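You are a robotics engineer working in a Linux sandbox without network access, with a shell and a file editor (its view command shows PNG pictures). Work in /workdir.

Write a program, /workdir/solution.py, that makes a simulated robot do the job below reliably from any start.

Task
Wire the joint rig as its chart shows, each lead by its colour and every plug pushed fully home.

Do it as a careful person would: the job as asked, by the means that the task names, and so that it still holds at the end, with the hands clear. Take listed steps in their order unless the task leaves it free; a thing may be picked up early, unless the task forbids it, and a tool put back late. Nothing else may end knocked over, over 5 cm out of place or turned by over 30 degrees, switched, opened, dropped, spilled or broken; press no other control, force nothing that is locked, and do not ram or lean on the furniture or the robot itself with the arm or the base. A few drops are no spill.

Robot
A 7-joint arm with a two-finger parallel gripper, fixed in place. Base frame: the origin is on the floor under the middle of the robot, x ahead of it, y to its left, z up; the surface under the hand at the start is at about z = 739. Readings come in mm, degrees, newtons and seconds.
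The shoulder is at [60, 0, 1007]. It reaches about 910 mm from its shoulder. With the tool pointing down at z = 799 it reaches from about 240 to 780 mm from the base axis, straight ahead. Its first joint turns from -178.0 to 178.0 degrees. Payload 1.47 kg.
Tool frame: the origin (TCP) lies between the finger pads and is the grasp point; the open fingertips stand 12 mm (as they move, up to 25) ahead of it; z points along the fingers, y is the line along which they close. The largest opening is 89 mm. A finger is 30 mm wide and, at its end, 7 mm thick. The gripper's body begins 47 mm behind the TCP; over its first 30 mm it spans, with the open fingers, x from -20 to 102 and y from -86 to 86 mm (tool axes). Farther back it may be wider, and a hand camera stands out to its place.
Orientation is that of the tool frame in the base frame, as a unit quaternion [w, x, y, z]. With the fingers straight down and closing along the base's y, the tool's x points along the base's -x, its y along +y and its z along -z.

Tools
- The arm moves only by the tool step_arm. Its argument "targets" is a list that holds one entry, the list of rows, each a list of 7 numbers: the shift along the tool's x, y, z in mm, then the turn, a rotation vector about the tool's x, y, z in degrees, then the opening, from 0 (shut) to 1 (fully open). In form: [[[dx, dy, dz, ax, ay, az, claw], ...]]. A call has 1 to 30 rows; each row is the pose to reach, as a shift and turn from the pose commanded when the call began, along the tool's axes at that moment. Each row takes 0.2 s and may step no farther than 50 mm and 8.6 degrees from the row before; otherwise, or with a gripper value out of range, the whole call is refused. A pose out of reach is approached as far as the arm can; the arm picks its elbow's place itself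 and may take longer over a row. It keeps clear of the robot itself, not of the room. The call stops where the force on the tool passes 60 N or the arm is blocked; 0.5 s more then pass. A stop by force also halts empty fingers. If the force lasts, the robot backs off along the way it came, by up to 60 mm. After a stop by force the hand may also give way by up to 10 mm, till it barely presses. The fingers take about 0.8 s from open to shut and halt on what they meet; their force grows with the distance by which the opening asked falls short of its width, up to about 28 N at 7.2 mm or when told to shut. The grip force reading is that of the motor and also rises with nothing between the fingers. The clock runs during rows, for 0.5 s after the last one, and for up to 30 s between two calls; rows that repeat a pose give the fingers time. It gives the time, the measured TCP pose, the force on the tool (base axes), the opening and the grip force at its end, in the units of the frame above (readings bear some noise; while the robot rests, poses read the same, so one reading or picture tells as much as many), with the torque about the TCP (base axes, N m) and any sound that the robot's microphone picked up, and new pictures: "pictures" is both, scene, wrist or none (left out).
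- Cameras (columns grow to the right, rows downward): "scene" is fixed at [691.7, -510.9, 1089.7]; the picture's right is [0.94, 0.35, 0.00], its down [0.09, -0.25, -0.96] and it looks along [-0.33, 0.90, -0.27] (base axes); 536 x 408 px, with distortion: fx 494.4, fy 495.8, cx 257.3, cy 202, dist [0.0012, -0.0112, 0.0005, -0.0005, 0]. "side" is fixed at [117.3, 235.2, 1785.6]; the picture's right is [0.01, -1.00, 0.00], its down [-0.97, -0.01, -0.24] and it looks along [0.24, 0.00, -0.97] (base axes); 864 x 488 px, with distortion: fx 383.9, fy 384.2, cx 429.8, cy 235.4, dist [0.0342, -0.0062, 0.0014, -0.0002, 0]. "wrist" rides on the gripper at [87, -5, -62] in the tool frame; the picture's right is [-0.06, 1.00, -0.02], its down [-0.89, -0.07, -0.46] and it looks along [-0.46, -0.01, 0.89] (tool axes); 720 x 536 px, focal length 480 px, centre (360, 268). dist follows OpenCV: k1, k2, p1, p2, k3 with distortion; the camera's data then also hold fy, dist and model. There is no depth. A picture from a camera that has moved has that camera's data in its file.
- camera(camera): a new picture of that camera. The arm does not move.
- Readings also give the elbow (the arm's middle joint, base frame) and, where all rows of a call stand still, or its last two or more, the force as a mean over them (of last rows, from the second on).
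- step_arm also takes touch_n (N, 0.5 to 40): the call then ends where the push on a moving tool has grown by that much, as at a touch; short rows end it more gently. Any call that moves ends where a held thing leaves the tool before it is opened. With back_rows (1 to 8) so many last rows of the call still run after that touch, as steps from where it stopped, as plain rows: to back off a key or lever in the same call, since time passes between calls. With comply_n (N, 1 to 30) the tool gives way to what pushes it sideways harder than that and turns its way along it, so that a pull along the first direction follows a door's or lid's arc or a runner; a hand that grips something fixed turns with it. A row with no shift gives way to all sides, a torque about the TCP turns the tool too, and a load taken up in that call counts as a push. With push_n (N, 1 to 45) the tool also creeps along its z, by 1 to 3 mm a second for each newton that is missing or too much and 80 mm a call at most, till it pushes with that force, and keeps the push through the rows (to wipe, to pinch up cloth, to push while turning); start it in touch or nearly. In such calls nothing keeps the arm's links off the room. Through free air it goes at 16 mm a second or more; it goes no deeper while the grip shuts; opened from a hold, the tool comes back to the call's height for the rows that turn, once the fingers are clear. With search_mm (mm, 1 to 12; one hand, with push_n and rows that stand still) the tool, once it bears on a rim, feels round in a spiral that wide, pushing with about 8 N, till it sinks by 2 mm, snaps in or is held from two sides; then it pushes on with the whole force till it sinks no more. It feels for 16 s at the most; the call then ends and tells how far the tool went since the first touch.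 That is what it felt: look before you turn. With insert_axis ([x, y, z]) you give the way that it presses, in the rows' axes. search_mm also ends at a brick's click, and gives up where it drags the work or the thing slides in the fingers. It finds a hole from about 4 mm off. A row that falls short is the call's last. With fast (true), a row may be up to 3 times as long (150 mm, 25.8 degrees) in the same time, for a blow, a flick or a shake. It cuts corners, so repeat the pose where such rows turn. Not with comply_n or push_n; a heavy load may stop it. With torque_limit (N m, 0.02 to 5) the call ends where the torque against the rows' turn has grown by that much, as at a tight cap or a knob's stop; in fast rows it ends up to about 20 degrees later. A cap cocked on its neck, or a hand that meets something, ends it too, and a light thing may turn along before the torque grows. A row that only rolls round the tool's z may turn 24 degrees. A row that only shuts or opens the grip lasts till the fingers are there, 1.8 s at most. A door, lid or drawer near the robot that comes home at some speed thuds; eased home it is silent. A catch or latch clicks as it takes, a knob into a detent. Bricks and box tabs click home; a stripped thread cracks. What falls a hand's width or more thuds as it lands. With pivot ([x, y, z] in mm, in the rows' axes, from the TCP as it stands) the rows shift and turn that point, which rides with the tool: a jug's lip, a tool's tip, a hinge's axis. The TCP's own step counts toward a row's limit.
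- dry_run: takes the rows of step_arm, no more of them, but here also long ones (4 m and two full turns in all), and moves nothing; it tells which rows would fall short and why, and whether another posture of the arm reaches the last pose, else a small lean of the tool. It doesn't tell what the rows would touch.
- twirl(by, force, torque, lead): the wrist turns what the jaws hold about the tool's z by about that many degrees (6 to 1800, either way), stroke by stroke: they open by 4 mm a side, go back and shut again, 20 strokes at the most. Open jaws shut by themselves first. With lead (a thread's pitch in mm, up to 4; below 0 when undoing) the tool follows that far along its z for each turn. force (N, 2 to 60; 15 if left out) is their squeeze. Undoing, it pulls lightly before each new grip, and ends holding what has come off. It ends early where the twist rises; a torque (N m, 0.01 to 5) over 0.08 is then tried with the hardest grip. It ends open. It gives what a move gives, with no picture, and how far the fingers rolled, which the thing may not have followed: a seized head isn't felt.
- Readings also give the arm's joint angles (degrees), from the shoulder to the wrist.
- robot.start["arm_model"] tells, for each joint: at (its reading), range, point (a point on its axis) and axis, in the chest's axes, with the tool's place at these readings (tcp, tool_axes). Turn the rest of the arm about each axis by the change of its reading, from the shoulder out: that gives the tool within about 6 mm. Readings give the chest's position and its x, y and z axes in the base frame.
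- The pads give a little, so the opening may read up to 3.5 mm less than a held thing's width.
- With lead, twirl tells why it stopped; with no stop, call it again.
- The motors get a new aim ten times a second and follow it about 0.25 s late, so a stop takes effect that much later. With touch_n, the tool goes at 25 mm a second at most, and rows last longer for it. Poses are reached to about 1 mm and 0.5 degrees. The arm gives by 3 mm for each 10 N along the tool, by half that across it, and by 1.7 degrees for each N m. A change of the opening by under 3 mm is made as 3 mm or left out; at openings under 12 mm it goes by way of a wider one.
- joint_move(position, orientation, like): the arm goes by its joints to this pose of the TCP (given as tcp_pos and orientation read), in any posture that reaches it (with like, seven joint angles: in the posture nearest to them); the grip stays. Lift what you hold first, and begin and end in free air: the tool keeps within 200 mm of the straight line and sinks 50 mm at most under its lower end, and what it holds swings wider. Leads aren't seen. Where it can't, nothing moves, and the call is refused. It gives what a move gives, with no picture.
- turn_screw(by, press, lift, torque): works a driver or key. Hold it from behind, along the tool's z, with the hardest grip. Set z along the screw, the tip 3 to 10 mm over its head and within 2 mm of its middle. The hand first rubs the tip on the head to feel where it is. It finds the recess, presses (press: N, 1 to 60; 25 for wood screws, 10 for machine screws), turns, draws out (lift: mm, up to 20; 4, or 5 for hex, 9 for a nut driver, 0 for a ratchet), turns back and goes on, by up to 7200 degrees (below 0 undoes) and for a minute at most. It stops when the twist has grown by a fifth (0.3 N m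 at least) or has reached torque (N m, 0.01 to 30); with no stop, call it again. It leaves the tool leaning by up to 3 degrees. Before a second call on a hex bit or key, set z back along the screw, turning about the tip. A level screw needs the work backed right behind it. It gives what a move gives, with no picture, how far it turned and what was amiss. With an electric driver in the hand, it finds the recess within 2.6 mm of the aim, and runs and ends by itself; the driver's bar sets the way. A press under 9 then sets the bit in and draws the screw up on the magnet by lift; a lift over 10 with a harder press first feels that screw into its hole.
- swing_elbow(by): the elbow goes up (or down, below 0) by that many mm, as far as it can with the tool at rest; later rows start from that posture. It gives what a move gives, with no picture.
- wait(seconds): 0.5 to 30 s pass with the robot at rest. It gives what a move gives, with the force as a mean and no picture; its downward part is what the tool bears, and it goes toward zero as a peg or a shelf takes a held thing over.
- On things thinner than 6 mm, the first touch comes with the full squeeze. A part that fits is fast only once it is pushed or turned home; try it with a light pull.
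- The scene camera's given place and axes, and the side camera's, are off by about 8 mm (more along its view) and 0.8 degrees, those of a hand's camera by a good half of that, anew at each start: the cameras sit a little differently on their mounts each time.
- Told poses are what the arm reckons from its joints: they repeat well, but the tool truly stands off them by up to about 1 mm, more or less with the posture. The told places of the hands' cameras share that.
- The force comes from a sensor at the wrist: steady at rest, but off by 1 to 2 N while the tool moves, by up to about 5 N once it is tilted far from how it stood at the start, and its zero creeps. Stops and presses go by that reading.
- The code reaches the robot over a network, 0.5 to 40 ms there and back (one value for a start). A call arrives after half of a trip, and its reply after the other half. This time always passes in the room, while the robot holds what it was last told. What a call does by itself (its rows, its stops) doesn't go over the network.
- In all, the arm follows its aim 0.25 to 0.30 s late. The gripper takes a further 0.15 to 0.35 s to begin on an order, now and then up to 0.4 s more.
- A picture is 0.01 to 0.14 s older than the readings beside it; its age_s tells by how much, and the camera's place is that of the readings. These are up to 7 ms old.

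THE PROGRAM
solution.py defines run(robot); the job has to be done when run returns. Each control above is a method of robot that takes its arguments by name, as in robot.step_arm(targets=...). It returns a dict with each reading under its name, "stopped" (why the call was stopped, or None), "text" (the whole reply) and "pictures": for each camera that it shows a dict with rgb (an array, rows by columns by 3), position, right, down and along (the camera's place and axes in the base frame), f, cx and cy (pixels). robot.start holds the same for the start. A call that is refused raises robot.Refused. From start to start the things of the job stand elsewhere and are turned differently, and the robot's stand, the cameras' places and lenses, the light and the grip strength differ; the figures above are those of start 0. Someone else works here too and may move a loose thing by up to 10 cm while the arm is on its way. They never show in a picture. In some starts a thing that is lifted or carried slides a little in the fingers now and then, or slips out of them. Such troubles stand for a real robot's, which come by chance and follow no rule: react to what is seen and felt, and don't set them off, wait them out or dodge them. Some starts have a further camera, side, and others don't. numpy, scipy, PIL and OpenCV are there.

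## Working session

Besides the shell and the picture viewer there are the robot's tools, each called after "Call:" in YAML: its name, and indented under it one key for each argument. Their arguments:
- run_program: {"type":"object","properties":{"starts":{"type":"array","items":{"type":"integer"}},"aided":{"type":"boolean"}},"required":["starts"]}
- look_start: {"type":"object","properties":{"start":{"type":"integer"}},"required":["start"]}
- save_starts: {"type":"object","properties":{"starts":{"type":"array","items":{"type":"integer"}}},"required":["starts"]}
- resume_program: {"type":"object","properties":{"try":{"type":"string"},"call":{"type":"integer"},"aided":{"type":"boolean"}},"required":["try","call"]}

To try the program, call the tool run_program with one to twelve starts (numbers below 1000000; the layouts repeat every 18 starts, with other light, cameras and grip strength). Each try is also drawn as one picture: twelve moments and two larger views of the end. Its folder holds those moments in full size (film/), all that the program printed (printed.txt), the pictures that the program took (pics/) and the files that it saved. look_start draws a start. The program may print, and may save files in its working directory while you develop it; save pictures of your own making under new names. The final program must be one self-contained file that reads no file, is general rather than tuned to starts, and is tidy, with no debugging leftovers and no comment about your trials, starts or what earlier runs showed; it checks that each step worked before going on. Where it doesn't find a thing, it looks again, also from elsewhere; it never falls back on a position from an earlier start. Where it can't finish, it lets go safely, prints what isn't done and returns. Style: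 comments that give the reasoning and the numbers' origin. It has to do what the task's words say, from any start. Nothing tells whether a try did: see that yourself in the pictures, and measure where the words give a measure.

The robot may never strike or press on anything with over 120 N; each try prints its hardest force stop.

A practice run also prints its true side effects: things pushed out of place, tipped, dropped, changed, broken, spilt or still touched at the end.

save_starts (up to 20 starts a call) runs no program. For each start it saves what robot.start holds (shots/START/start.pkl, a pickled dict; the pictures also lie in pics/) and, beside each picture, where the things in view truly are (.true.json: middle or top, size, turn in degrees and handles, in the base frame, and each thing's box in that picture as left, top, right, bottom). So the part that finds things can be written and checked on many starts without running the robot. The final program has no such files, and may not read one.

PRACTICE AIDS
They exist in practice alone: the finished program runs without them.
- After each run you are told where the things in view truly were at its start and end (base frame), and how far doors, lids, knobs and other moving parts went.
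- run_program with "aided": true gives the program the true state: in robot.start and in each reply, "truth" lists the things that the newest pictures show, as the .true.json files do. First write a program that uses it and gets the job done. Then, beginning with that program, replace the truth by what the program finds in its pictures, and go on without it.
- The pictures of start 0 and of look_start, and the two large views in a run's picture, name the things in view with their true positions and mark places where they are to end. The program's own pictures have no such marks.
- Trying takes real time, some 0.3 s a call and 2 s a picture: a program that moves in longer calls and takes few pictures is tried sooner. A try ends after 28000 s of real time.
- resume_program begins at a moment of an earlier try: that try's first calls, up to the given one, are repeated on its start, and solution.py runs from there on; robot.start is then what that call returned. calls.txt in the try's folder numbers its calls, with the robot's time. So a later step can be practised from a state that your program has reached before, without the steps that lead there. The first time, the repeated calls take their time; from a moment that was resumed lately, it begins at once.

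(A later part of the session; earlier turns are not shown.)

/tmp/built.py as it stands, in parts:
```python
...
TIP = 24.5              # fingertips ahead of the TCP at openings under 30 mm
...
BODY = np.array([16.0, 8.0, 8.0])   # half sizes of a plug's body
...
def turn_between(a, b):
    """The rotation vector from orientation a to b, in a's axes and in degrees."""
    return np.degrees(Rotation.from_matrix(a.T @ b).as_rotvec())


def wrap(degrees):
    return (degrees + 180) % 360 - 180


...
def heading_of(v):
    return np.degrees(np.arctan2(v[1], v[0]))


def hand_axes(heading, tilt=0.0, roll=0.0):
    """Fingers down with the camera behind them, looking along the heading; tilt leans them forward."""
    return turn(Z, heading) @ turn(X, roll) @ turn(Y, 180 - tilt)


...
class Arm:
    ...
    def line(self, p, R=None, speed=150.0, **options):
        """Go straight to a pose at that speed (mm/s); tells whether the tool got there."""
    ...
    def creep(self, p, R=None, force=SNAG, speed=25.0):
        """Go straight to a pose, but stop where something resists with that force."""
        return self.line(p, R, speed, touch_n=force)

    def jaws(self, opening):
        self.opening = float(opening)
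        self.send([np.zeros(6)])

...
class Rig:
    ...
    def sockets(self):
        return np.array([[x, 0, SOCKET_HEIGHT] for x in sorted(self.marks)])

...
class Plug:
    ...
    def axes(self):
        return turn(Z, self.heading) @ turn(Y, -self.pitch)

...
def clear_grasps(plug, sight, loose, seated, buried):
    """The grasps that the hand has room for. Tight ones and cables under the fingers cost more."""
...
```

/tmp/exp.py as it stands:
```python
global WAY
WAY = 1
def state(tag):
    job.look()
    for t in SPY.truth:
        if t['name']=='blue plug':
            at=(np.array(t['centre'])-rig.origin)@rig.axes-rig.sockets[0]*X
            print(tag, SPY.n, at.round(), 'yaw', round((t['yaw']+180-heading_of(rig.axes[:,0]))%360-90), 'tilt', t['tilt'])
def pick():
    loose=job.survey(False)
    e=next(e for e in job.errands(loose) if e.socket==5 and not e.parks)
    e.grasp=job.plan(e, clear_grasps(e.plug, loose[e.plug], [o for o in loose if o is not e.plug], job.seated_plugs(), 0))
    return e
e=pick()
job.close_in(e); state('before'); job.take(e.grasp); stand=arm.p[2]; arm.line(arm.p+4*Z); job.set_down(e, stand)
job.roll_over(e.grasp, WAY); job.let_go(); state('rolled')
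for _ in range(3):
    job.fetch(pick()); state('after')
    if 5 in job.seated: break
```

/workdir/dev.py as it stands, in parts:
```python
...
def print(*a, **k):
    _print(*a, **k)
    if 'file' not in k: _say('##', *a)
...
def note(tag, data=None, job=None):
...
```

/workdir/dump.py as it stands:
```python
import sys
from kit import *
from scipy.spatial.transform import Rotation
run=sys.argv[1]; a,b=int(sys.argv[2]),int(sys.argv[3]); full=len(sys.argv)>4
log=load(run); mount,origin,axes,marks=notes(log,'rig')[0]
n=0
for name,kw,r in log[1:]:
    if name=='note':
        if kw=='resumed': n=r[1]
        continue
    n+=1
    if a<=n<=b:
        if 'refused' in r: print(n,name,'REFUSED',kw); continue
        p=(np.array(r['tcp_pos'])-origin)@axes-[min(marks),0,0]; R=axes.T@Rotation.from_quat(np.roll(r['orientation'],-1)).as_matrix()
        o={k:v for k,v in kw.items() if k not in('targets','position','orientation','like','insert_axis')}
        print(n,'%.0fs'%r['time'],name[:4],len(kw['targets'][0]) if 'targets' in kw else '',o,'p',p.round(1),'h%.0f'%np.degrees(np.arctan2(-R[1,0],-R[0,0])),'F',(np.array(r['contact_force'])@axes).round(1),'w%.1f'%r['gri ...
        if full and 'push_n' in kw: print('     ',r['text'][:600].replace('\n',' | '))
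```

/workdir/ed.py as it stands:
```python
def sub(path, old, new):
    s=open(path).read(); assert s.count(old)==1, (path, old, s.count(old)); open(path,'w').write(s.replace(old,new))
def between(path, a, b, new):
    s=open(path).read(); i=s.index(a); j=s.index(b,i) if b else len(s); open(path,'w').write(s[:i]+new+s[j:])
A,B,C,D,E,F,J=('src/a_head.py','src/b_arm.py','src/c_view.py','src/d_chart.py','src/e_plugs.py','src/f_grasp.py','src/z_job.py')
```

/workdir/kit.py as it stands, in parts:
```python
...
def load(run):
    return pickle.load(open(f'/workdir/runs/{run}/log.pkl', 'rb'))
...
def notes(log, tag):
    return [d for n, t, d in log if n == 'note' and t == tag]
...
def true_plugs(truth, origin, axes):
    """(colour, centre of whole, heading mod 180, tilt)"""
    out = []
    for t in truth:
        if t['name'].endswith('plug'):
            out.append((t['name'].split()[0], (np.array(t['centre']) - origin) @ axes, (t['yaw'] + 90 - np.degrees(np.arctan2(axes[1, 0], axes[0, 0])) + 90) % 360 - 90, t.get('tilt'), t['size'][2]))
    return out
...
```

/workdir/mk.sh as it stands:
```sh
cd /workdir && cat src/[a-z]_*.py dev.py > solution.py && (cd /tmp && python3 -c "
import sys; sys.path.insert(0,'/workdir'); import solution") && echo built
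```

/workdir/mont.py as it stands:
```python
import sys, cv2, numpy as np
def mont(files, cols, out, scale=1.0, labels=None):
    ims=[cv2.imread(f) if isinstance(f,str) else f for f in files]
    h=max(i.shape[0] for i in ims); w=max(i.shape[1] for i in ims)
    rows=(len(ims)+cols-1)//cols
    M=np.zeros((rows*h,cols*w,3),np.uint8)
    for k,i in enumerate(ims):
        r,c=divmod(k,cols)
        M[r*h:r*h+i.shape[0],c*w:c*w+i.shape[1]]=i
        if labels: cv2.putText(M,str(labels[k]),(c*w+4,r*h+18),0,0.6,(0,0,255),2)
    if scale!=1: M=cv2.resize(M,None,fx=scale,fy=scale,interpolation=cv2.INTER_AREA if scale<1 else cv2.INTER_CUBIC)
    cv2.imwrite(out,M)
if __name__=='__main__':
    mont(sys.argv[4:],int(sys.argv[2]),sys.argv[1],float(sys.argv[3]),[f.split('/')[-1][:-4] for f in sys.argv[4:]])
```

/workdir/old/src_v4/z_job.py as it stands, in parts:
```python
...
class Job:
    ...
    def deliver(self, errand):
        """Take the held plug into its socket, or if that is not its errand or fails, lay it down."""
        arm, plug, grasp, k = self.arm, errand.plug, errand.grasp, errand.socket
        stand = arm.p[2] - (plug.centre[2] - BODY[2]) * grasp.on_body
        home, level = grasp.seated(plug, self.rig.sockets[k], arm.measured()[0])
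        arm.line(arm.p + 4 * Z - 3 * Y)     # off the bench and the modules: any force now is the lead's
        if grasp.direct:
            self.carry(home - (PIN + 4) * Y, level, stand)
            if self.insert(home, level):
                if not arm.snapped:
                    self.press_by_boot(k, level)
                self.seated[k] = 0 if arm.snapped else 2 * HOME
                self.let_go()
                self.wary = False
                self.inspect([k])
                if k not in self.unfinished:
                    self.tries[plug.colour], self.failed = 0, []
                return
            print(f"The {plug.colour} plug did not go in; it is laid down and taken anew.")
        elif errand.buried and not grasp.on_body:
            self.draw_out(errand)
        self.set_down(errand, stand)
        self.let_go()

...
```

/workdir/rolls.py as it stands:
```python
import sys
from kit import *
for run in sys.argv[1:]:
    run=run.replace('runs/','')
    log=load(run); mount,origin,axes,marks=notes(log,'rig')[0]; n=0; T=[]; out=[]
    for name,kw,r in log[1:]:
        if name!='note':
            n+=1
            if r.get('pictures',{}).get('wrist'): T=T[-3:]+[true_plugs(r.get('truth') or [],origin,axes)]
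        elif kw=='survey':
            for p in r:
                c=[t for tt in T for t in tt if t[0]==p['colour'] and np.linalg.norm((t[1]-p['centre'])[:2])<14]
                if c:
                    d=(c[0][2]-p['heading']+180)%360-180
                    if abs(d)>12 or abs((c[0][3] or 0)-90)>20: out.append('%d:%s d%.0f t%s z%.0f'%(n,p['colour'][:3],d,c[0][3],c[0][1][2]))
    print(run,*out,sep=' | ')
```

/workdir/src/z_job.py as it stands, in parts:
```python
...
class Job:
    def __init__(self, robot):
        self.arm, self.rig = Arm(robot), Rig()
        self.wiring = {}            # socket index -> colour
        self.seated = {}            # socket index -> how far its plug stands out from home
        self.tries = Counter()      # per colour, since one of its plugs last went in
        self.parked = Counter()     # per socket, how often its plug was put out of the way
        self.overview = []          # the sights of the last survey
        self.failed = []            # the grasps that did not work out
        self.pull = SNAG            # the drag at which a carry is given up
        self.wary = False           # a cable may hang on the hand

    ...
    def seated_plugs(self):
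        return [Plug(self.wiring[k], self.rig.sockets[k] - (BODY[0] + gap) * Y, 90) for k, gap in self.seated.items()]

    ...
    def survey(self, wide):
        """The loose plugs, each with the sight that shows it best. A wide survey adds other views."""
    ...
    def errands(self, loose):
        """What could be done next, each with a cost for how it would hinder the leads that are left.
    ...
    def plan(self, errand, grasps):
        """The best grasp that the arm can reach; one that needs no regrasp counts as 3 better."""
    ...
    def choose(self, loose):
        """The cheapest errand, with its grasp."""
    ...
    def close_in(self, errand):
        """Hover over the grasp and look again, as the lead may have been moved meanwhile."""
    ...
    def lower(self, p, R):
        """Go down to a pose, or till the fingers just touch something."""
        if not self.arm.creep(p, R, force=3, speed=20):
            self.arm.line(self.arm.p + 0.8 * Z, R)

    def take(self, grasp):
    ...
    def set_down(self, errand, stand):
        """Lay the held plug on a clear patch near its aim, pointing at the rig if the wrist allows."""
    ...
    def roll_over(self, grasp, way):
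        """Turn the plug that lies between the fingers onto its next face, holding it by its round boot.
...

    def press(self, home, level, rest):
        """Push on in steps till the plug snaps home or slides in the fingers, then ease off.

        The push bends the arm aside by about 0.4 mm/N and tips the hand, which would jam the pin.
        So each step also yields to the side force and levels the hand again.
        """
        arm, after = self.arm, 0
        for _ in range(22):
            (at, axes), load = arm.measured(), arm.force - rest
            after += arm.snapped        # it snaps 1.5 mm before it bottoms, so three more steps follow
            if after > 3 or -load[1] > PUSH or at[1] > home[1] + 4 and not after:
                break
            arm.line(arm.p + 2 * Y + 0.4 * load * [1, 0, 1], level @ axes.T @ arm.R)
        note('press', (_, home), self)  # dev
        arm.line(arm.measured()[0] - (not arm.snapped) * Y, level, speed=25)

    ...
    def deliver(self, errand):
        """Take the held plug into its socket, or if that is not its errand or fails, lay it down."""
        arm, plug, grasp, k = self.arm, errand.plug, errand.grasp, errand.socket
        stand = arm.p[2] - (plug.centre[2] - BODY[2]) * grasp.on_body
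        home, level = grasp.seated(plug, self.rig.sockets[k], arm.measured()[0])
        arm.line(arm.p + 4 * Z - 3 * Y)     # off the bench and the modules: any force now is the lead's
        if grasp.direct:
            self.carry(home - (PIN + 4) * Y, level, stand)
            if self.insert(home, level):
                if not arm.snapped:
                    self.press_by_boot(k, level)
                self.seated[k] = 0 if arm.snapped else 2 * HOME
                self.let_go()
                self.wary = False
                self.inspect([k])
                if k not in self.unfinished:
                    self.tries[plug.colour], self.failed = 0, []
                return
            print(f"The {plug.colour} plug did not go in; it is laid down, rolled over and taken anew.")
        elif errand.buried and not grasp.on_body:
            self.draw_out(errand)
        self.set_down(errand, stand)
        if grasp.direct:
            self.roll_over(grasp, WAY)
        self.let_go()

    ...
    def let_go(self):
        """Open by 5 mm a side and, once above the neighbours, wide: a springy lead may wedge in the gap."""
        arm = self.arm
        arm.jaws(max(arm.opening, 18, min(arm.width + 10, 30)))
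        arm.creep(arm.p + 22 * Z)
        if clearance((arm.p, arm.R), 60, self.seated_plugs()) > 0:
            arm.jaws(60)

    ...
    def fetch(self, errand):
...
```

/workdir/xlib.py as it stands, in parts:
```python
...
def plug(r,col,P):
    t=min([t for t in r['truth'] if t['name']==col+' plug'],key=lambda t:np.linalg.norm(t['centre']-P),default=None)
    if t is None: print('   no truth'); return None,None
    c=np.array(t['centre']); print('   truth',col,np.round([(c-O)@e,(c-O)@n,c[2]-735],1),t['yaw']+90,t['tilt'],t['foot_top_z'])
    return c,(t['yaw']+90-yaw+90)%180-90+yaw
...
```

```bash
cd /workdir && cat runs/022_start14414/trace.txt; ls runs/022_start14414/film; cat pics.py; cut -c1-150 runs/022_start14414/calls.txt | sed -n 85,105p
```

```text
  63     0s rig shoulder (448.9 -652.3 236.0) yaw 39 scatter 0.00
  71   122s survey 9 of 9 log 13
  76   139s   hover blue (414.4 -70.1 8.0) h117 p-0 s1.74 c0.00 body38 h117 t8 o27 f1 side1 cost0.0 direct
  77   141s ## before 77 [412. -65.   7.] yaw 117 tilt 90
  77   141s ## before 77 [449. -24.   7.] yaw 123 tilt 90
  80   147s   took w16.0 dz0.0
  84   156s   set down [ 338. -132.   27.] h90
  91   165s   boot w16.0
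  96   173s   rolled [1.7 0.  4.6] [0. 0. 0.] [ 59.7  44.  -34.9 110.8  79.9  82.6 118.4]
 103   184s ## rolled 103 [ 313. -159.    7.] yaw 154 tilt 90
 103   184s ## rolled 103 [449. -24.   7.] yaw 111 tilt 90
 114   205s survey 9 of 9 log 62
 114   205s choice blue (318.4 -161.9 8.0) h155 p-0 s1.71 c0.00 -> 5   total0.0 body38 h155 t8 o27 f1 side1 cost0.0 direct
 119   217s   hover blue (317.5 -161.8 8.0) h154 p-0 s1.76 c0.00 body38 h154 t8 o27 f1 side1 cost0.0 direct
 122   224s   took w16.0 dz0.0
 127   237s   touch -3.7
 133   243s   press 6 (-0.5 0.7 0.1) F (0.5 -16.4 3.7) None w16.0 
 141   258s gap 5 -0.5
 142   259s ## after 142 [339.  -9.  39.] yaw 90 tilt 90
 142   259s ## after 142 [448. -24.   7.] yaw 100 tilt 89
 142   259s ## real 221 s, cpu 11 s, calls 142
00_0s.png
01_17s.png
02_34s.png
03_55s.png
04_73s.png
05_90s.png
06_106s.png
07_132s.png
08_158s.png
09_193s.png
10_227s.png
11_259s.png
"""pics.py cols scale RUN:call[,call...] ... : last wrist picture at or before each call"""
import sys
from kit import *
from mont import mont
ims=[]
for a in sys.argv[3:]:
    run,calls=a.split(':'); n=0; P=[]
    for name,kw,r in load(run)[1:]:
        if name=='note':
            if kw=='resumed': n=r[1]
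            continue
        n+=1
        if r.get('pictures',{}).get('wrist'): P.append((n,r))
    for c in map(int,calls.split(',')):
        n,r=[x for x in P if x[0]<=c][-1]
        im=cv2.cvtColor(pic(r)['rgb'],cv2.COLOR_RGB2BGR); cv2.putText(im,run[9:]+':'+str(n),(10,30),0,1,(0,0,255),2); ims.append(im)
if os.path.exists('v/a.png'): os.remove('v/a.png')
mont(ims,int(sys.argv[1]),'v/a.png',float(sys.argv[2]))
85 157.5 s step_arm
86 158.7 s step_arm
87 160.5 s step_arm
88 161.8 s step_arm
89 163.0 s step_arm
90 164.2 s step_arm
91 164.9 s step_arm
92 166.5 s step_arm
93 168.4 s step_arm
94 170.2 s step_arm
95 172.0 s step_arm
96 172.9 s step_arm
97 174.3 s step_arm
98 176.1 s step_arm
99 179.1 s step_arm
100 180.3 s step_arm
101 182.1 s step_arm
102 183.4 s step_arm
103 184.2 s step_arm
104 193.1 s step_arm
105 194.6 s joint_move
```

View /workdir/runs/022_start14414/film.png

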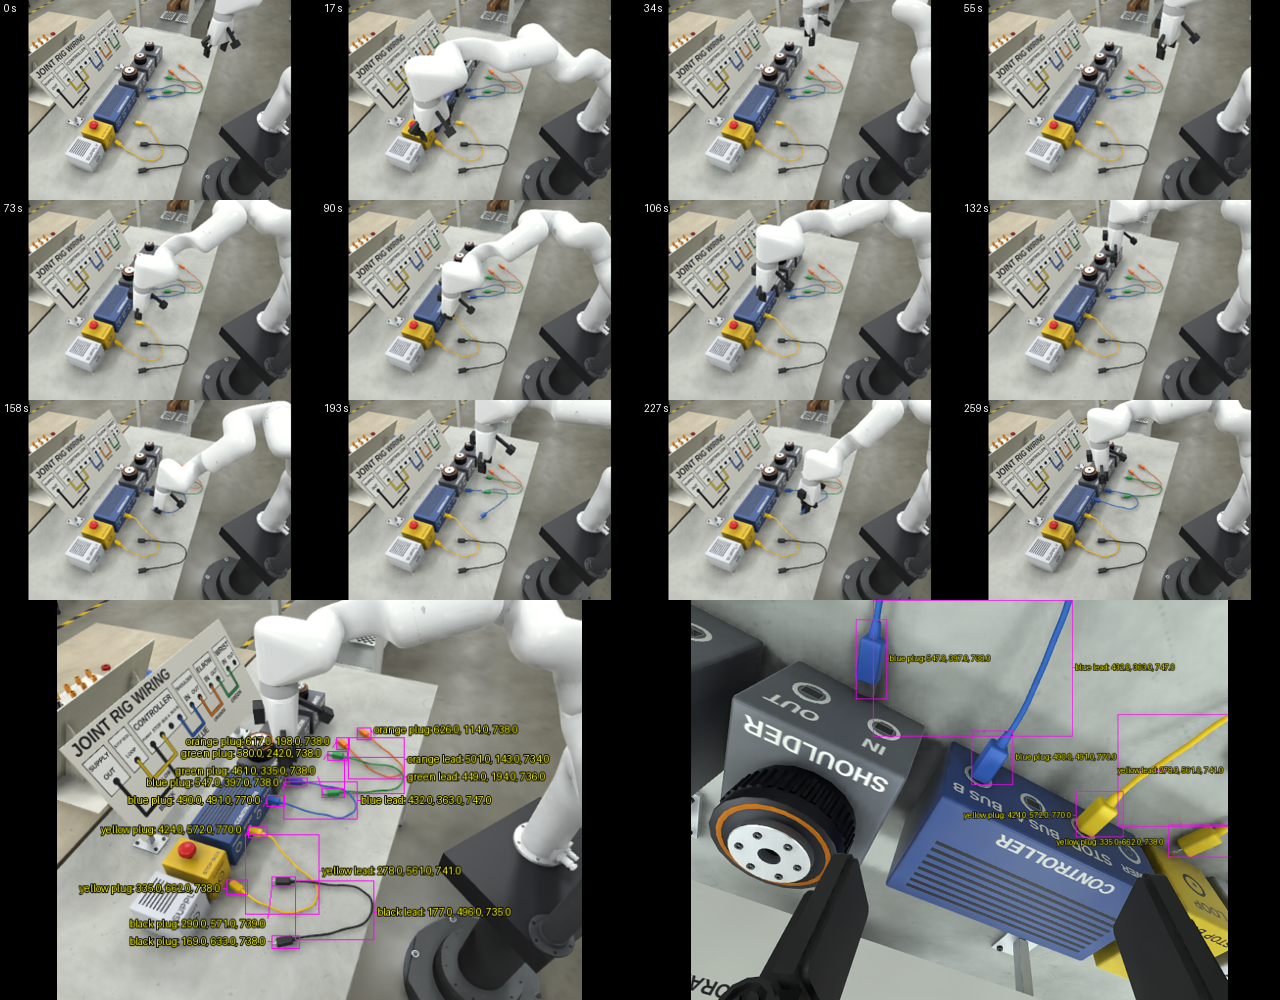

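```bash
cd /workdir && ls runs | tail -3 && grep -n "WAY\|roll_over" src/*.py && python3 dump.py 022_start14414 84 103 | cut -c1-220 && python3 pics.py 2 0.8 022_start14414:77,103
```

```text
021_start7210
021_start9011
022_start14414
src/z_job.py:436:    def roll_over(self, grasp, way):
src/z_job.py:546:            self.roll_over(grasp, WAY)
84 156s step 4 {'touch_n': 5.0} p [ 337.  -129.    46.7] h90 F [-0.3  0.1  0.2] w16.0  
85 158s step 6 {'touch_n': 3} p [ 337.2 -131.9   27.6] h90 F [0.  0.2 0.9] w16.0  
86 159s step 1 {} p [ 337.1 -131.9   27.6] h90 F [-0.4  0.2  0.4] w21.8  
87 160s step 6 {'touch_n': 5.0} p [ 337.3 -153.8   28.8] h90 F [-0.2  0.4  0.3] w22.2  
88 162s step 1 {} p [ 336.4 -154.3   28.6] h90 F [-0.2  0.3  0.5] w16.0  
89 163s step 4 {'touch_n': 3} p [ 334.2 -154.1   29.2] h90 F [-0.5  0.3  0.4] w16.0  stopped in row 3: the force on the tool changed by
90 164s step 3 {} p [ 335.3 -153.9   29.5] h90 F [-0.3  0.3  0.3] w16.0  
91 165s step 1 {} p [ 335.6 -154.    29.5] h90 F [-0.4  0.2  0.6] w16.0  
92 166s step 5 {'touch_n': 5.0} p [ 339.3 -155.2   48.3] h90 F [-0.1  0.2  0.3] w16.0  
93 168s step 6 {'touch_n': 5.0} p [ 349.6 -155.2   45.5] h90 F [-0.2  0.4  0.8] w16.0  
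94 170s step 6 {'touch_n': 5.0} p [ 356.7 -155.    39.6] h90 F [0.5 0.8 0.3] w16.0  
95 172s step 6 {'touch_n': 3} p [ 356.5 -155.    26.6] h90 F [0.5 0.5 0.8] w16.0  stopped in row 6: the force on the tool changed by
96 173s step 2 {} p [ 356.5 -155.    27.4] h90 F [0.  0.5 0.6] w16.0  
97 174s step 1 {} p [ 356.8 -155.4   27.2] h90 F [-0.1  0.7  0.5] w16.0  
98 176s step 6 {'touch_n': 5.0} p [ 376.8 -154.3   41.8] h90 F [0.  0.4 0.3] w16.0  
99 179s step 12 {'touch_n': 5.0} p [ 338.  -154.5   78.7] h90 F [-0.3  0.3  0.5] w16.0  
100 180s step 1 {} p [ 338.  -154.5   78.7] h90 F [-0.5  0.2  0.6] w26.1  
101 182s step 6 {'touch_n': 5.0} p [ 338.  -155.4  100.8] h90 F [-0.3  0.5  0.4] w26.1  
102 183s step 1 {} p [ 338.  -155.4  100.7] h90 F [-0.1  0.5  0.4] w60.1  
103 184s step 1 {'pictures': 'wrist'} p [ 338.  -155.4  100.7] h90 F [-0.2  0.4  0.4] w60.1  
```

```bash
cd /workdir && python3 - <<'EOF'
from ed import *
between(J,'''    def roll_over(self''','''    def press(self''','''    def roll_over(self, way):
        """Tip the held plug, which rests on the bench, onto its next face: a flat pin won't go in on edge.

        It tips past 45 degrees; at 58 the hand's body is still 10 mm off the bench.
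        """
        def pose(roll, lift):
            R = hand_axes(heading, 0, roll * way)
            return middle + lift * Z - (TIP - BODY[2]) * R[:, 2], R

        arm = self.arm
        heading, middle = heading_of(-arm.R[:, 0]), arm.p + (TIP - BODY[2]) * arm.R[:, 2]
        if all(arm.creep(*pose(roll, 25)) for roll in (0, 30, 58)):
            self.lower(*pose(58, 3))
        note('say', '  rolled %s %s %s' % ((arm.p - pose(58, 3)[0]).round(1), turn_between(arm.R, pose(58, 3)[1]).round(), arm.joints))  # dev
        arm.jaws(22)
        arm.creep(arm.p - 25 * arm.R[:, 2])
        arm.creep(*pose(0, 50))

''')
sub(J,'self.roll_over(grasp, WAY)','self.roll_over(WAY)')
EOF
sed -i 's/job.roll_over(e.grasp, WAY)/job.roll_over(WAY)/' /tmp/exp.py; python3 mkres.py 021_start14414 62 /tmp/exp.py
```

```text
built
seated [3]
```

Call:
resume_program:
  try: "runs/021_start14414"
  call: 62
  aided: true

```text
start 14414: the program ran to its end; ended at 258 s after 79 calls; force stops 0; side effects: none; picture: runs/023_start14414/film.png
truly, at the start (base frame, mm): black lead middle [165.0, 495.0, 734.0]; black plug middle [169.0, 633.0, 738.0], turned -18.0 degrees; black plug middle [269.0, 570.0, 739.0], turned -31.0 degrees; yellow lead middle [252.0, 555.0, 734.0]; yellow plug middle [335.0, 662.0, 738.0], turned -69.0 degrees; yellow plug middle [383.0, 538.0, 738.0], turned -43.0 degrees; blue lead middle [484.0, 282.0, 735.0]; blue plug middle [493.0, 399.0, 738.0], turned -24.0 degrees; blue plug middle [548.0, 396.0, 738.0], turned -18.0 degrees; orange lead middle [501.0, 143.0, 734.0]; orange plug middle [617.0, 198.0, 738.0], turned -84.0 degrees; orange plug middle [626.0, 114.0, 738.0], turned -84.0 degrees; green lead middle [458.0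, 184.0, 736.0]; green plug middle [489.0, 312.0, 738.0], turned -30.0 degrees; green plug middle [580.0, 242.0, 738.0], turned -53.0 degrees
truly, at the end (base frame, mm): black lead middle [177.0, 496.0, 735.0]; black plug middle [169.0, 633.0, 738.0], turned -18.0 degrees; black plug middle [290.0, 571.0, 739.0], turned -33.0 degrees; yellow lead middle [278.0, 561.0, 741.0]; yellow plug middle [335.0, 662.0, 738.0], turned -69.0 degrees; yellow plug middle [424.0, 572.0, 770.0], turned -51.0 degrees; blue lead middle [446.0, 352.0, 748.0]; blue plug middle [490.0, 491.0, 770.0], turned -51.0 degrees; blue plug middle [549.0, 396.0, 738.0], turned -27.0 degrees; orange lead middle [501.0, 143.0, 734.0]; orange plug middle [617.0, 198.0, 738.0], turned -84.0 degrees; orange plug middle [626.0, 114.0, 738.0], turned -84.0 degrees; green lead middle [453.0, 189.0, 736.0]; green plug middle [487.0, 316.0, 738.0], turned -39.0 degrees; green plug middle [580.0, 242.0, 738.0], turned -52.0 degrees
before 77 [412. -65.   7.] yaw 117 tilt 90
before 77 [449. -24.   7.] yaw 123 tilt 90
rolled 97 [ 304. -135.    7.] yaw 147 tilt 90
rolled 97 [449. -24.   7.] yaw 112 tilt 90
after 141 [339.  -9.  39.] yaw 90 tilt 90
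after 141 [450. -23.   7.] yaw 114 tilt 90
real 220 s, cpu 13 s, calls 141
```

```bash
cd /workdir && cat runs/023_start14414/trace.txt | cut -c1-170; python3 dump.py 023_start14414 84 97 | cut -c1-200; python3 pics.py 2 0.9 023_start14414:77,97,113
```

```text
  63     0s rig shoulder (448.9 -652.3 236.0) yaw 39 scatter 0.00
  71   120s survey 9 of 9 log 13
  76   138s   hover blue (413.9 -70.0 8.0) h117 p-0 s1.74 c0.00 body38 h117 t8 o27 f1 side1 cost0.0 direct
  77   140s ## before 77 [412. -65.   7.] yaw 117 tilt 90
  77   140s ## before 77 [449. -24.   7.] yaw 123 tilt 90
  80   146s   took w16.0 dz0.0
  84   155s   set down [ 338. -132.   27.] h90
  90   165s   rolled [-1.1  0.3  5.2] [0. 0. 0.] [ 44.3  43.7 -17.3 104.6  73.2  76.7 121.9]
  97   176s ## rolled 97 [ 304. -135.    7.] yaw 147 tilt 90
  97   176s ## rolled 97 [449. -24.   7.] yaw 112 tilt 90
 108   199s survey 9 of 9 log 55
 108   199s choice blue (309.2 -138.0 8.0) h148 p-0 s1.68 c0.00 -> 5   total0.0 body38 h148 t8 o27 f1 side1 cost0.0 direct
 113   212s   hover blue (308.2 -138.1 8.0) h147 p-0 s1.69 c0.00 body38 h147 t8 o27 f1 side1 cost0.0 direct
 116   219s   took w16.0 dz0.0
 121   230s   touch -10.2
 123   234s   entered True
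 132   242s   press 9 (-0.6 0.5 -0.1) F (0.2 -16.8 3.1) None w16.0 
 140   257s gap 5 -0.25
 141   258s ## after 141 [339.  -9.  39.] yaw 90 tilt 90
 141   258s ## after 141 [450. -23.   7.] yaw 114 tilt 90
 141   258s ## real 220 s, cpu 13 s, calls 141
84 155s step 4 {'touch_n': 5.0} p [ 336.7 -129.5   46.6] h90 F [-0.4  0.3  0.3] w16.0  
85 156s step 6 {'touch_n': 3} p [ 336.6 -132.2   28. ] h90 F [-0.   0.1  0.4] w16.0  
86 158s step 7 {'touch_n': 5.0} p [ 337.5 -129.8   52.4] h90 F [-0.1 -0.1  0.2] w16.0  
87 160s step 6 {'touch_n': 5.0} p [ 344.7 -129.5   50.8] h90 F [-0.5  0.5  0.3] w16.0  
88 162s step 6 {'touch_n': 5.0} p [ 350.9 -129.9   45.4] h90 F [0.3 0.7 0.3] w16.0  
89 164s step 7 {'touch_n': 3} p [ 350.9 -129.8   27.2] h90 F [0.1 0.7 0.4] w16.0  stopped in row 7: the force on the tool changed by
90 165s step 2 {} p [ 350.9 -129.8   28. ] h90 F [0.3 0.7 0.2] w16.0  
91 166s step 1 {} p [ 350.1 -129.3   29. ] h90 F [-1.   0.8  3.2] w21.4  
92 168s step 7 {'touch_n': 5.0} p [ 371.6 -129.2   41.2] h90 F [0.  0.4 0.2] w21.8  
93 171s step 11 {'touch_n': 5.0} p [ 337.6 -130.1   77.5] h90 F [-0.2  0.4  0.6] w21.8  
94 172s step 1 {} p [ 337.8 -130.1   77.5] h90 F [-0.2  0.4  0.8] w30.0  
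95 174s step 6 {'touch_n': 5.0} p [ 338.  -130.5   99.6] h90 F [-0.2  0.3  0.4] w30.0  
96 175s step 1 {} p [ 338.  -130.5   99.6] h90 F [-0.2  0.3  0.4] w60.1  
97 176s step 1 {'pictures': 'wrist'} p [ 337.9 -130.4   99.6] h90 F [-0.4  0.3  0.5] w60.1  
```

View /workdir/v/a.png

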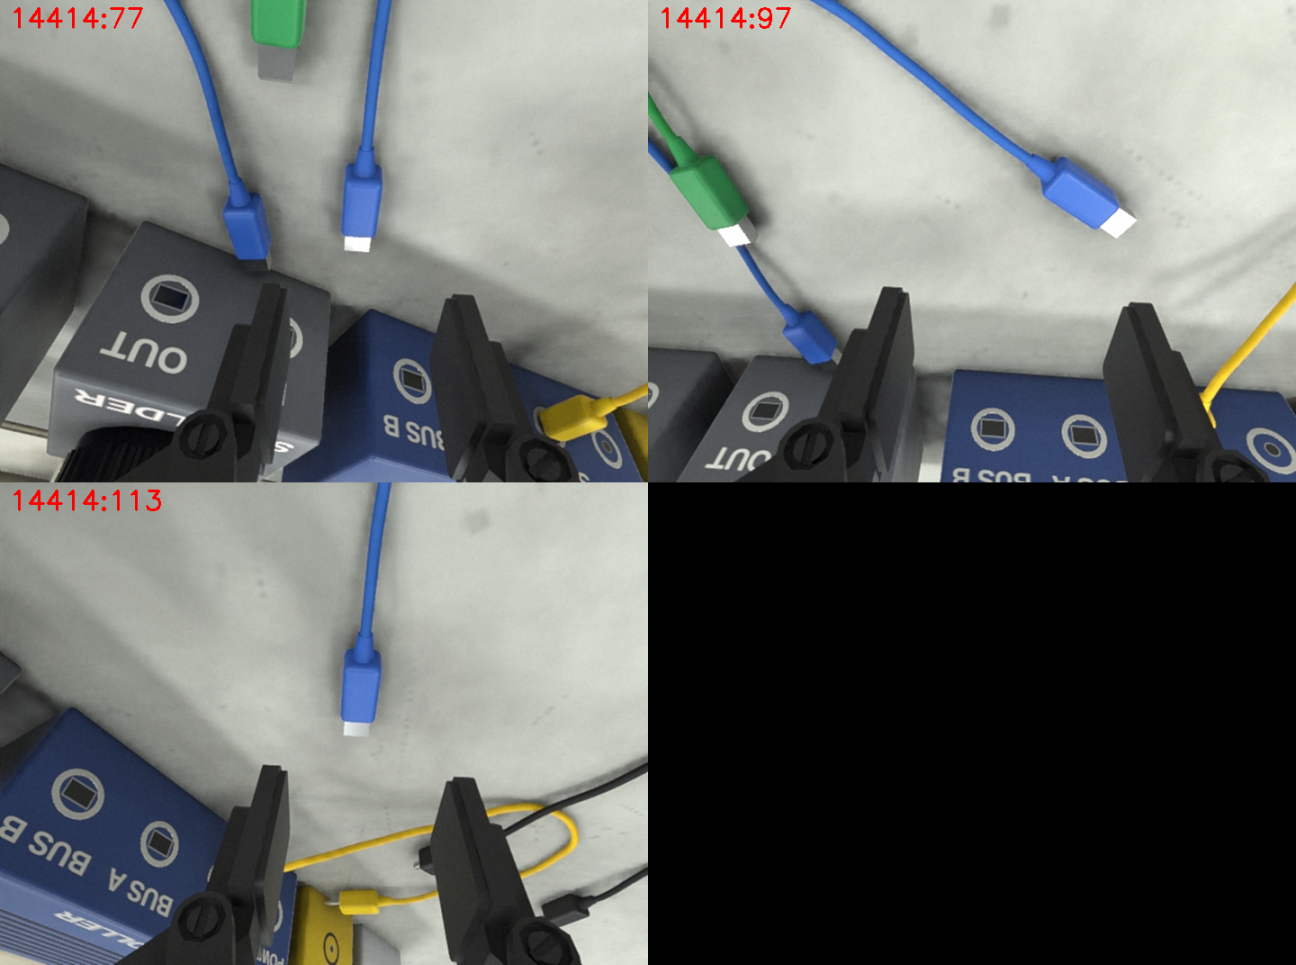

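```bash
cd /workdir && python3 rolls.py runs/01[5-9]_start* runs/020_start* runs/021_start* 2>&1 | grep '|' | cut -c1-400
```

```text
(no output)
```

```bash
cd /workdir && for r in runs/01[5-9]_start* runs/020_start* runs/021_start*; do python3 rolls.py $r 2>&1 | tail -1 | cut -c1-400; done
```

```text
IndexError: list index out of range
016_start3
017_start16
017_start3
017_start6
017_start8
018_start6
019_start6
020_start0
020_start1 | 467:yel d21 t90 z8 | 507:yel d17 t90 z8
020_start16
020_start2 | 391:yel d-180 t90 z8
020_start4
020_start6
021_start10812
021_start12613
021_start14414
021_start16215
021_start18017
021_start1805
021_start3607
021_start5409
021_start7210
021_start9011
```

```bash
cd /workdir && awk '$1>=400 && $1<=545' runs/020_start1/trace.txt | cut -c1-170; echo; awk '$1>=340 && $1<=425' runs/020_start2/trace.txt | cut -c1-170; python3 - <<'EOF'
from kit import *
for run,a,b in (('020_start1',440,545),('020_start2',370,425)):
    log=load(run); mount,origin,axes,marks=notes(log,'rig')[0]; n=0; last=None
    for name,kw,r in log[1:]:
        if name=='note': continue
        n+=1
        if a<=n<=b and r.get('pictures',{}).get('wrist'):
            T=[(tuple((at-[min(marks),0,0]).round().astype(int).tolist()),round(h),t) for c,at,h,t,L in true_plugs(r.get('truth') or [],origin,axes) if c=='yellow']
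            if T and T!=last: print(run,n,T); last=T
EOF
```

```text
 404   841s survey 3 of 3 log 490
 404   841s choice yellow (93.5 -128.4 8.0) h143 p-0 s1.70 c0.00 -> 1   total3.0 body38 h143 t8 o27 f1 side-1 cost0.0 direct
 411   858s   hover yellow (94.0 -128.7 8.0) h144 p-0 s1.74 c0.00 body38 h144 t8 o27 f1 side-1 cost0.0 direct
 414   867s   took w15.9 dz0.0
 418   876s   touch -8.2
 420   879s   entered True
 430   888s   press 10 (0.3 0.8 -0.4) F (0.1 -16.2 0.0) snap w15.9 
 436   902s gap 1 1.0
 444   914s survey 2 of 2 log 538
 444   914s choice yellow (349.0 -19.1 8.0) h49 p-0 s1.57 c0.00 -> 3  BURIED164 total9.6 CABLE199 h49 t0 o18 f1 side-1 cost4.1 RELOCATE
 452   930s   took w3.5 dz1.2
 453   936s   drawn out [ 27.  33. -41.]
 454   942s   SHORT (0.0 0.0 0.0) (0.0 0.0 0.0) [ 68.5  28.9   4.2  96.1  -2.   55.6 -70.6]
 456   944s   set down [  78. -117.   26.] h15
 467   976s survey 2 of 2 log 567
 467   976s choice blue (268.1 -139.2 8.0) h108 p-0 s1.74 c0.00 -> 5   total1.5 body38 h108 t8 o27 f1 side-1 cost0.0 direct
 474   990s   hover blue (267.4 -139.4 8.0) h108 p-0 s1.76 c0.00 body38 h108 t8 o27 f1 side-1 cost0.4 direct
 477   997s   took w15.9 dz0.0
 481  1008s   touch -9.6
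 483  1011s   entered True
 493  1020s   press 10 (0.6 0.8 0.3) F (0.1 -16.4 -0.4) snap w15.9 
 499  1034s gap 5 0.0
 507  1044s survey 1 of 1 log 615
 507  1044s choice yellow (278.7 -102.4 8.0) h17 p-0 s1.70 c0.00 -> 3   total1.5 body38 h17 t8 o27 f1 side-1 cost0.0 direct
 512  1054s   hover yellow (278.7 -102.3 8.0) h16 p-0 s1.76 c0.00 body38 h16 t8 o27 f1 side-1 cost0.0 direct
 515  1061s   took w15.9 dz0.0
 520  1072s   touch -9.5
 522  1075s   entered True
 532  1084s   press 10 (0.8 -0.4 -0.0) F (-0.0 -16.4 -0.7) snap w15.9 
 537  1096s gap 3 0.25
 539  1100s gap 0 0.0
 541  1102s gap 1 0.75
 543  1103s gap 2 0.75
 545  1105s gap 3 0.25

 341   702s   hover orange (734.8 -137.8 8.0) h42 p-0 s1.76 c0.00 body38 h42 t8 o27 f1 side-1 cost0.0 direct
 345   710s   took w16.0 dz0.2
 349   727s   touch -5.5
 353   731s   press 4 (-0.5 -1.3 -0.1) F (-0.9 -6.4 1.7) snap w16.0 
 359   744s gap 8 1.5
 367   756s survey 1 of 1 log 452
 367   756s choice yellow (148.2 -39.9 8.0) h92 p-0 s1.73 c0.00 -> 1  BURIED129 total8.6 CABLE174 h116 t0 o18 f1 side-1 cost4.2 RELOCATE
 374   770s   took w3.5 dz1.0
 375   776s   drawn out [ -7.  16. -16.]
 377   783s   set down [ 196. -165.   26.] h150
 391   816s survey 1 of 1 log 481
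 391   816s choice yellow (97.5 -95.1 8.0) h142 p-0 s1.76 c0.00 -> 1   total1.5 body38 h142 t8 o27 f1 side-1 cost0.0 direct
 397   827s   hover yellow (97.3 -95.4 8.0) h142 p-0 s1.76 c0.00 body38 h142 t8 o27 f1 side-1 cost0.0 direct
 400   836s   took w16.0 dz0.0
 404   846s   touch -5.7
 408   850s   press 4 (-0.5 -1.4 -0.3) F (-0.3 -5.7 0.6) snap w16.0 
 414   863s gap 1 0.5
 416   865s gap 0 0.0
 418   867s gap 1 1.0
 420   869s gap 2 0.0
 422   871s gap 3 0.75
 424   874s gap 5 0.75
020_start1 440 [((101, -9, 40), 89, 91), ((354, -16, 8), 47, 90)]
020_start1 461 [((101, -9, 40), 90, 91), ((286, -101, 8), 35, 90)]
020_start1 499 [((101, -9, 40), 90, 91), ((286, -101, 8), 33, 90)]
020_start1 537 [((101, -9, 40), 90, 91), ((235, -9, 40), -20, 90)]
020_start2 370 [((148, -34, 8), 93, 90), ((234, -10, 40), 90, 90)]
020_start2 385 [((91, -91, 8), -38, 90), ((234, -10, 39), 90, 90)]
020_start2 414 [((100, -10, 39), 270, 90), ((234, -10, 39), 90, 90)]
```

```bash
cd /workdir && grep -h "choice.*CABLE" runs/02[01]_start*/trace.txt | awk '{print $4}' | sort | uniq -c; cat > /tmp/exp.py <<'EOF'
def pick():
    loose=job.survey(False)
    e=job.choose(loose); job.close_in(e)
    for t in SPY.truth:
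        at=(np.array(t['centre'])-rig.origin)@rig.axes
        if t['name']=='yellow plug' and at[2]<20:
            print(SPY.n, (at-rig.sockets[0]*X).round(), 'seen', round(e.plug.heading), 'yaw', round((t['yaw']+180-heading_of(rig.axes[:,0]))%360-90), 'tilt', t['tilt'])
    return e
for way in (1,-1,-1,1):
    e=pick()
    job.take(e.grasp); stand=arm.p[2]; arm.line(arm.p+4*Z); job.set_down(e, stand)
    job.roll_over(way); job.let_go(); print('rolled',way)
pick()
EOF
python3 mkres.py 020_start1 499 /tmp/exp.py
```

```text
      9 black
      5 blue
      5 orange
      8 yellow
built
seated [0, 1, 2, 5, 6, 7, 8, 9, 10]
```

Call:
resume_program:
  try: "runs/020_start1"
  call: 499
  aided: true

```text
start 1: the program ran to its end; ended at 1332 s after 158 calls; force stops 0; side effects: none; picture: runs/024_start1/film.png
truly, at the start (base frame, mm): black lead middle [60.0, 601.0, 748.0]; black plug middle [174.0, 660.0, 753.0], turned -75.0 degrees; black plug middle [181.0, 582.0, 753.0], turned -80.0 degrees; yellow lead middle [223.0, 425.0, 750.0]; yellow plug middle [270.0, 544.0, 753.0], turned -40.0 degrees; yellow plug middle [335.0, 492.0, 753.0], turned -41.0 degrees; blue lead middle [270.0, 366.0, 752.0]; blue plug middle [366.0, 435.0, 754.0], turned -88.0 degrees; blue plug middle [402.0, 370.0, 753.0], turned -71.0 degrees; orange lead middle [474.0, -4.0, 748.0]; orange plug middle [569.0, 92.0, 753.0], turned -63.0 degrees; orange plug middle [605.0, -12.0, 753.0], turned -72.0 degrees; green lead middle [474.0, 198.0, 748.0]; green plug middle [489.0, 334.0, 753.0], turned -22.0 degrees; green plug middle [574.0, 276.0, 753.0], turned -28.0 degrees
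truly, at the end (base frame, mm): black lead middle [204.0, 582.0, 764.0]; black plug middle [235.0, 722.0, 785.0], turned -50.0 degrees; black plug middle [348.0, 580.0, 784.0], turned -52.0 degrees; yellow lead middle [201.0, 536.0, 762.0]; yellow plug middle [299.0, 646.0, 785.0], turned -51.0 degrees; yellow plug middle [324.0, 481.0, 753.0], turned -92.0 degrees; blue lead middle [384.0, 350.0, 764.0]; blue plug middle [447.0, 460.0, 785.0], turned -52.0 degrees; blue plug middle [497.0, 397.0, 785.0], turned -52.0 degrees; orange lead middle [463.0, 249.0, 765.0]; orange plug middle [531.0, 355.0, 785.0], turned -51.0 degrees; orange plug middle [582.0, 292.0, 785.0], turned -51.0 degrees; green lead middle [548.0, 143.0, 765.0]; green plug middle [616.0, 250.0, 785.0], turned -52.0 degrees; green plug middle [667.0, 187.0, 785.0], turned -51.0 degrees
513 [ 286. -101.    8.] seen 16 yaw 33 tilt 90
rolled 1
551 [267. -94.   8.] seen 43 yaw 42 tilt 90
rolled -1
586 [ 288. -132.    8.] seen 24 yaw 113 tilt 89
rolled -1
620 [ 265. -106.    8.] seen 39 yaw 39 tilt 90
rolled 1
657 [245. -92.   8.] seen 49 yaw 49 tilt 90
real 388 s, cpu 27 s, calls 657
```

```bash
cd /workdir && grep "rolled \[\|set down" runs/024_start1/trace.txt | cut -c1-150; python3 - <<'EOF'
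from ed import *
between(J,'''    def roll_over(self''','''    def press(self''','''    def roll_over(self, way):
        """Tip the held plug, which rests on the bench, onto its next face: a flat pin won't go in on edge.

        It tips past 45 degrees; at 58 the hand's body still clears the bench.
        """
        def pose(roll, lift):
            R = hand_axes(heading, 0, roll * way)
            return middle + lift * Z - (TIP - BODY[2]) * R[:, 2], R

        arm = self.arm
        heading, middle = heading_of(-arm.R[:, 0]), arm.p + (TIP - BODY[2]) * arm.R[:, 2]
        if pose(58, 0)[1][1, 2] < -0.35:    # the wrist would come over the knobs
            way = -way
        if all(arm.creep(*pose(roll, 25)) for roll in (0, 30, 58)):
            self.lower(*pose(58, 3))
        note('say', '  rolled %d %s %s' % (way, (arm.p - pose(58, 3)[0]).round(1), turn_between(arm.R, pose(58, 3)[1]).round()))  # dev
        arm.jaws(22)
        arm.creep(arm.p - 25 * arm.R[:, 2])
        arm.creep(*pose(0, 50))

''')
sub(J,'''            print(f"The {plug.colour} plug did not go in; it is laid down, rolled over and taken anew.")
''','''            print(f"The {plug.colour} plug did not go in; it is laid down and taken anew.")
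            self.misfits[k] += 1
''')
sub(J,'''        if grasp.direct:
            self.roll_over(WAY)
''','''        if grasp.direct and self.misfits[k] > 1:
            # One roll one way, then three back, then five: a twisted lead allows only one way.
            self.roll_over((-1) ** int(np.sqrt(self.misfits[k] - 2)))
''')
sub(J,'''        self.overview = []          # the sights''','''        self.misfits = Counter()    # per socket, how often its plug would not enter
        self.overview = []          # the sights''')
EOF
cat > /tmp/exp.py <<'EOF'
def pick():
    loose=job.survey(False)
    e=next(e for e in job.errands(loose) if e.socket==5 and not e.parks)
    e.grasp=job.plan(e, clear_grasps(e.plug, loose[e.plug], [o for o in loose if o is not e.plug], job.seated_plugs(), 0))
    return e
def off(e):
    t=min((t for t in SPY.truth if t['name']=='blue plug'),key=lambda t:np.linalg.norm((np.array(t['centre'])-rig.origin)@rig.axes-e.plug.centre))
    d=wrap(t['yaw']+90-heading_of(rig.axes[:,0])-e.plug.heading); print(SPY.n,'yaw off %.0f'%d); return d
for way in (-1,-1,1,1):
    e=pick(); job.close_in(e)
    if abs(off(e))>6: break
    job.take(e.grasp); stand=arm.p[2]; arm.line(arm.p+4*Z); job.set_down(e, stand)
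    job.roll_over(way); job.let_go()
for _ in range(5):
    job.fetch(pick())
    if 5 in job.seated: break
EOF
python3 mkres.py 021_start14414 62 /tmp/exp.py
```

```text
 522  1072s   set down [ 282. -132.   28.] h90
 528  1082s   rolled [0.  0.  5.6] [0. 0. 0.] [ -33.4   85.4   70.1  123.9  -36.2   36.2 -168.2]
 559  1142s   set down [ 270. -132.   28.] h90
 565  1152s   rolled [0.2 0.  5.8] [0. 0. 0.] [  86.2   54.    -9.    80.4  -33.7   89.4 -126.3]
 593  1209s   set down [ 222. -108.   27.] h90
 599  1219s   rolled [0.2 0.4 6.4] [0. 0. 0.] [  86.3   65.2   -7.5   59.5  -33.3   98.5 -130.2]
 628  1278s   set down [ 258. -132.   28.] h90
 634  1288s   rolled [0.5 1.1 5.8] [0. 0. 0.] [ -29.5   83.4   69.2  124.1  -33.4   32.4 -168.5]
built
seated [3]
```

Call:
resume_program:
  try: "runs/021_start14414"
  call: 62
  aided: true

```text
start 14414: the program ran to its end; ended at 469 s after 182 calls; force stops 0; side effects: none; picture: runs/025_start14414/film.png
truly, at the start (base frame, mm): black lead middle [165.0, 495.0, 734.0]; black plug middle [169.0, 633.0, 738.0], turned -18.0 degrees; black plug middle [269.0, 570.0, 739.0], turned -31.0 degrees; yellow lead middle [252.0, 555.0, 734.0]; yellow plug middle [335.0, 662.0, 738.0], turned -69.0 degrees; yellow plug middle [383.0, 538.0, 738.0], turned -43.0 degrees; blue lead middle [484.0, 282.0, 735.0]; blue plug middle [493.0, 399.0, 738.0], turned -24.0 degrees; blue plug middle [548.0, 396.0, 738.0], turned -18.0 degrees; orange lead middle [501.0, 143.0, 734.0]; orange plug middle [617.0, 198.0, 738.0], turned -84.0 degrees; orange plug middle [626.0, 114.0, 738.0], turned -84.0 degrees; green lead middle [458.0, 184.0, 736.0]; green plug middle [489.0, 312.0, 738.0], turned -30.0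 degrees; green plug middle [580.0, 242.0, 738.0], turned -53.0 degrees
truly, at the end (base frame, mm): black lead middle [177.0, 496.0, 735.0]; black plug middle [169.0, 633.0, 738.0], turned -18.0 degrees; black plug middle [290.0, 571.0, 739.0], turned -33.0 degrees; yellow lead middle [278.0, 561.0, 741.0]; yellow plug middle [335.0, 662.0, 738.0], turned -69.0 degrees; yellow plug middle [424.0, 572.0, 770.0], turned -51.0 degrees; blue lead middle [430.0, 364.0, 747.0]; blue plug middle [490.0, 491.0, 770.0], turned -51.0 degrees; blue plug middle [548.0, 396.0, 738.0], turned -41.0 degrees; orange lead middle [501.0, 143.0, 734.0]; orange plug middle [617.0, 198.0, 738.0], turned -84.0 degrees; orange plug middle [626.0, 114.0, 738.0], turned -84.0 degrees; green lead middle [445.0, 199.0, 736.0]; green plug middle [458.0, 341.0, 738.0], turned -28.0 degrees; green plug middle [580.0, 242.0, 738.0], turned -51.0 degrees
76 yaw off -0
112 yaw off -0
148 yaw off -0
183 yaw off -0
real 435 s, cpu 29 s, calls 244
```

```bash
cd /workdir && cat > /tmp/exp.py <<'EOF'
def pick():
    loose=job.survey(False)
    e=next(e for e in job.errands(loose) if e.socket==5 and not e.parks)
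    e.grasp=job.plan(e, clear_grasps(e.plug, loose[e.plug], [o for o in loose if o is not e.plug], job.seated_plugs(), 0))
    return e
rig.marks=sorted(rig.marks); true=rig.marks[5]
for off in (-26,-26,0):
    rig.marks[5]=true+off
    job.fetch(pick()); print(SPY.n, job.seated, job.misfits)
    if 5 in job.seated: break
EOF
python3 mkres.py 021_start14414 62 /tmp/exp.py
```

```text
built
seated [3]
```

Call:
resume_program:
  try: "runs/021_start14414"
  call: 62
  aided: true

```text
start 14414: the program ran to its end; ended at 470 s after 161 calls; force stops 0; side effects: none; picture: runs/026_start14414/film.png
truly, at the start (base frame, mm): black lead middle [165.0, 495.0, 734.0]; black plug middle [169.0, 633.0, 738.0], turned -18.0 degrees; black plug middle [269.0, 570.0, 739.0], turned -31.0 degrees; yellow lead middle [252.0, 555.0, 734.0]; yellow plug middle [335.0, 662.0, 738.0], turned -69.0 degrees; yellow plug middle [383.0, 538.0, 738.0], turned -43.0 degrees; blue lead middle [484.0, 282.0, 735.0]; blue plug middle [493.0, 399.0, 738.0], turned -24.0 degrees; blue plug middle [548.0, 396.0, 738.0], turned -18.0 degrees; orange lead middle [501.0, 143.0, 734.0]; orange plug middle [617.0, 198.0, 738.0], turned -84.0 degrees; orange plug middle [626.0, 114.0, 738.0], turned -84.0 degrees; green lead middle [458.0, 184.0, 736.0]; green plug middle [489.0, 312.0, 738.0], turned -30.0 degrees; green plug middle [580.0, 242.0, 738.0], turned -53.0 degrees
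truly, at the end (base frame, mm): black lead middle [177.0, 496.0, 735.0]; black plug middle [169.0, 633.0, 738.0], turned -18.0 degrees; black plug middle [290.0, 571.0, 739.0], turned -33.0 degrees; yellow lead middle [278.0, 561.0, 741.0]; yellow plug middle [335.0, 662.0, 738.0], turned -69.0 degrees; yellow plug middle [424.0, 572.0, 770.0], turned -51.0 degrees; blue lead middle [413.0, 375.0, 746.0]; blue plug middle [490.0, 491.0, 770.0], turned -51.0 degrees; blue plug middle [535.0, 392.0, 738.0], turned -55.0 degrees; orange lead middle [501.0, 143.0, 734.0]; orange plug middle [617.0, 198.0, 738.0], turned -84.0 degrees; orange plug middle [626.0, 114.0, 738.0], turned -84.0 degrees; green lead middle [439.0, 198.0, 736.0]; green plug middle [426.0, 348.0, 738.0], turned -14.0 degrees; green plug middle [580.0, 242.0, 738.0], turned -51.0 degrees
The blue plug did not go in; it is laid down and taken anew.
120 {3: 0} Counter({5: 1})
The blue plug did not go in; it is laid down and taken anew.
179 {3: 0} Counter({5: 2})
223 {3: 0, 5: np.float64(-0.25)} Counter({5: 2})
real 528 s, cpu 18 s, calls 223
```

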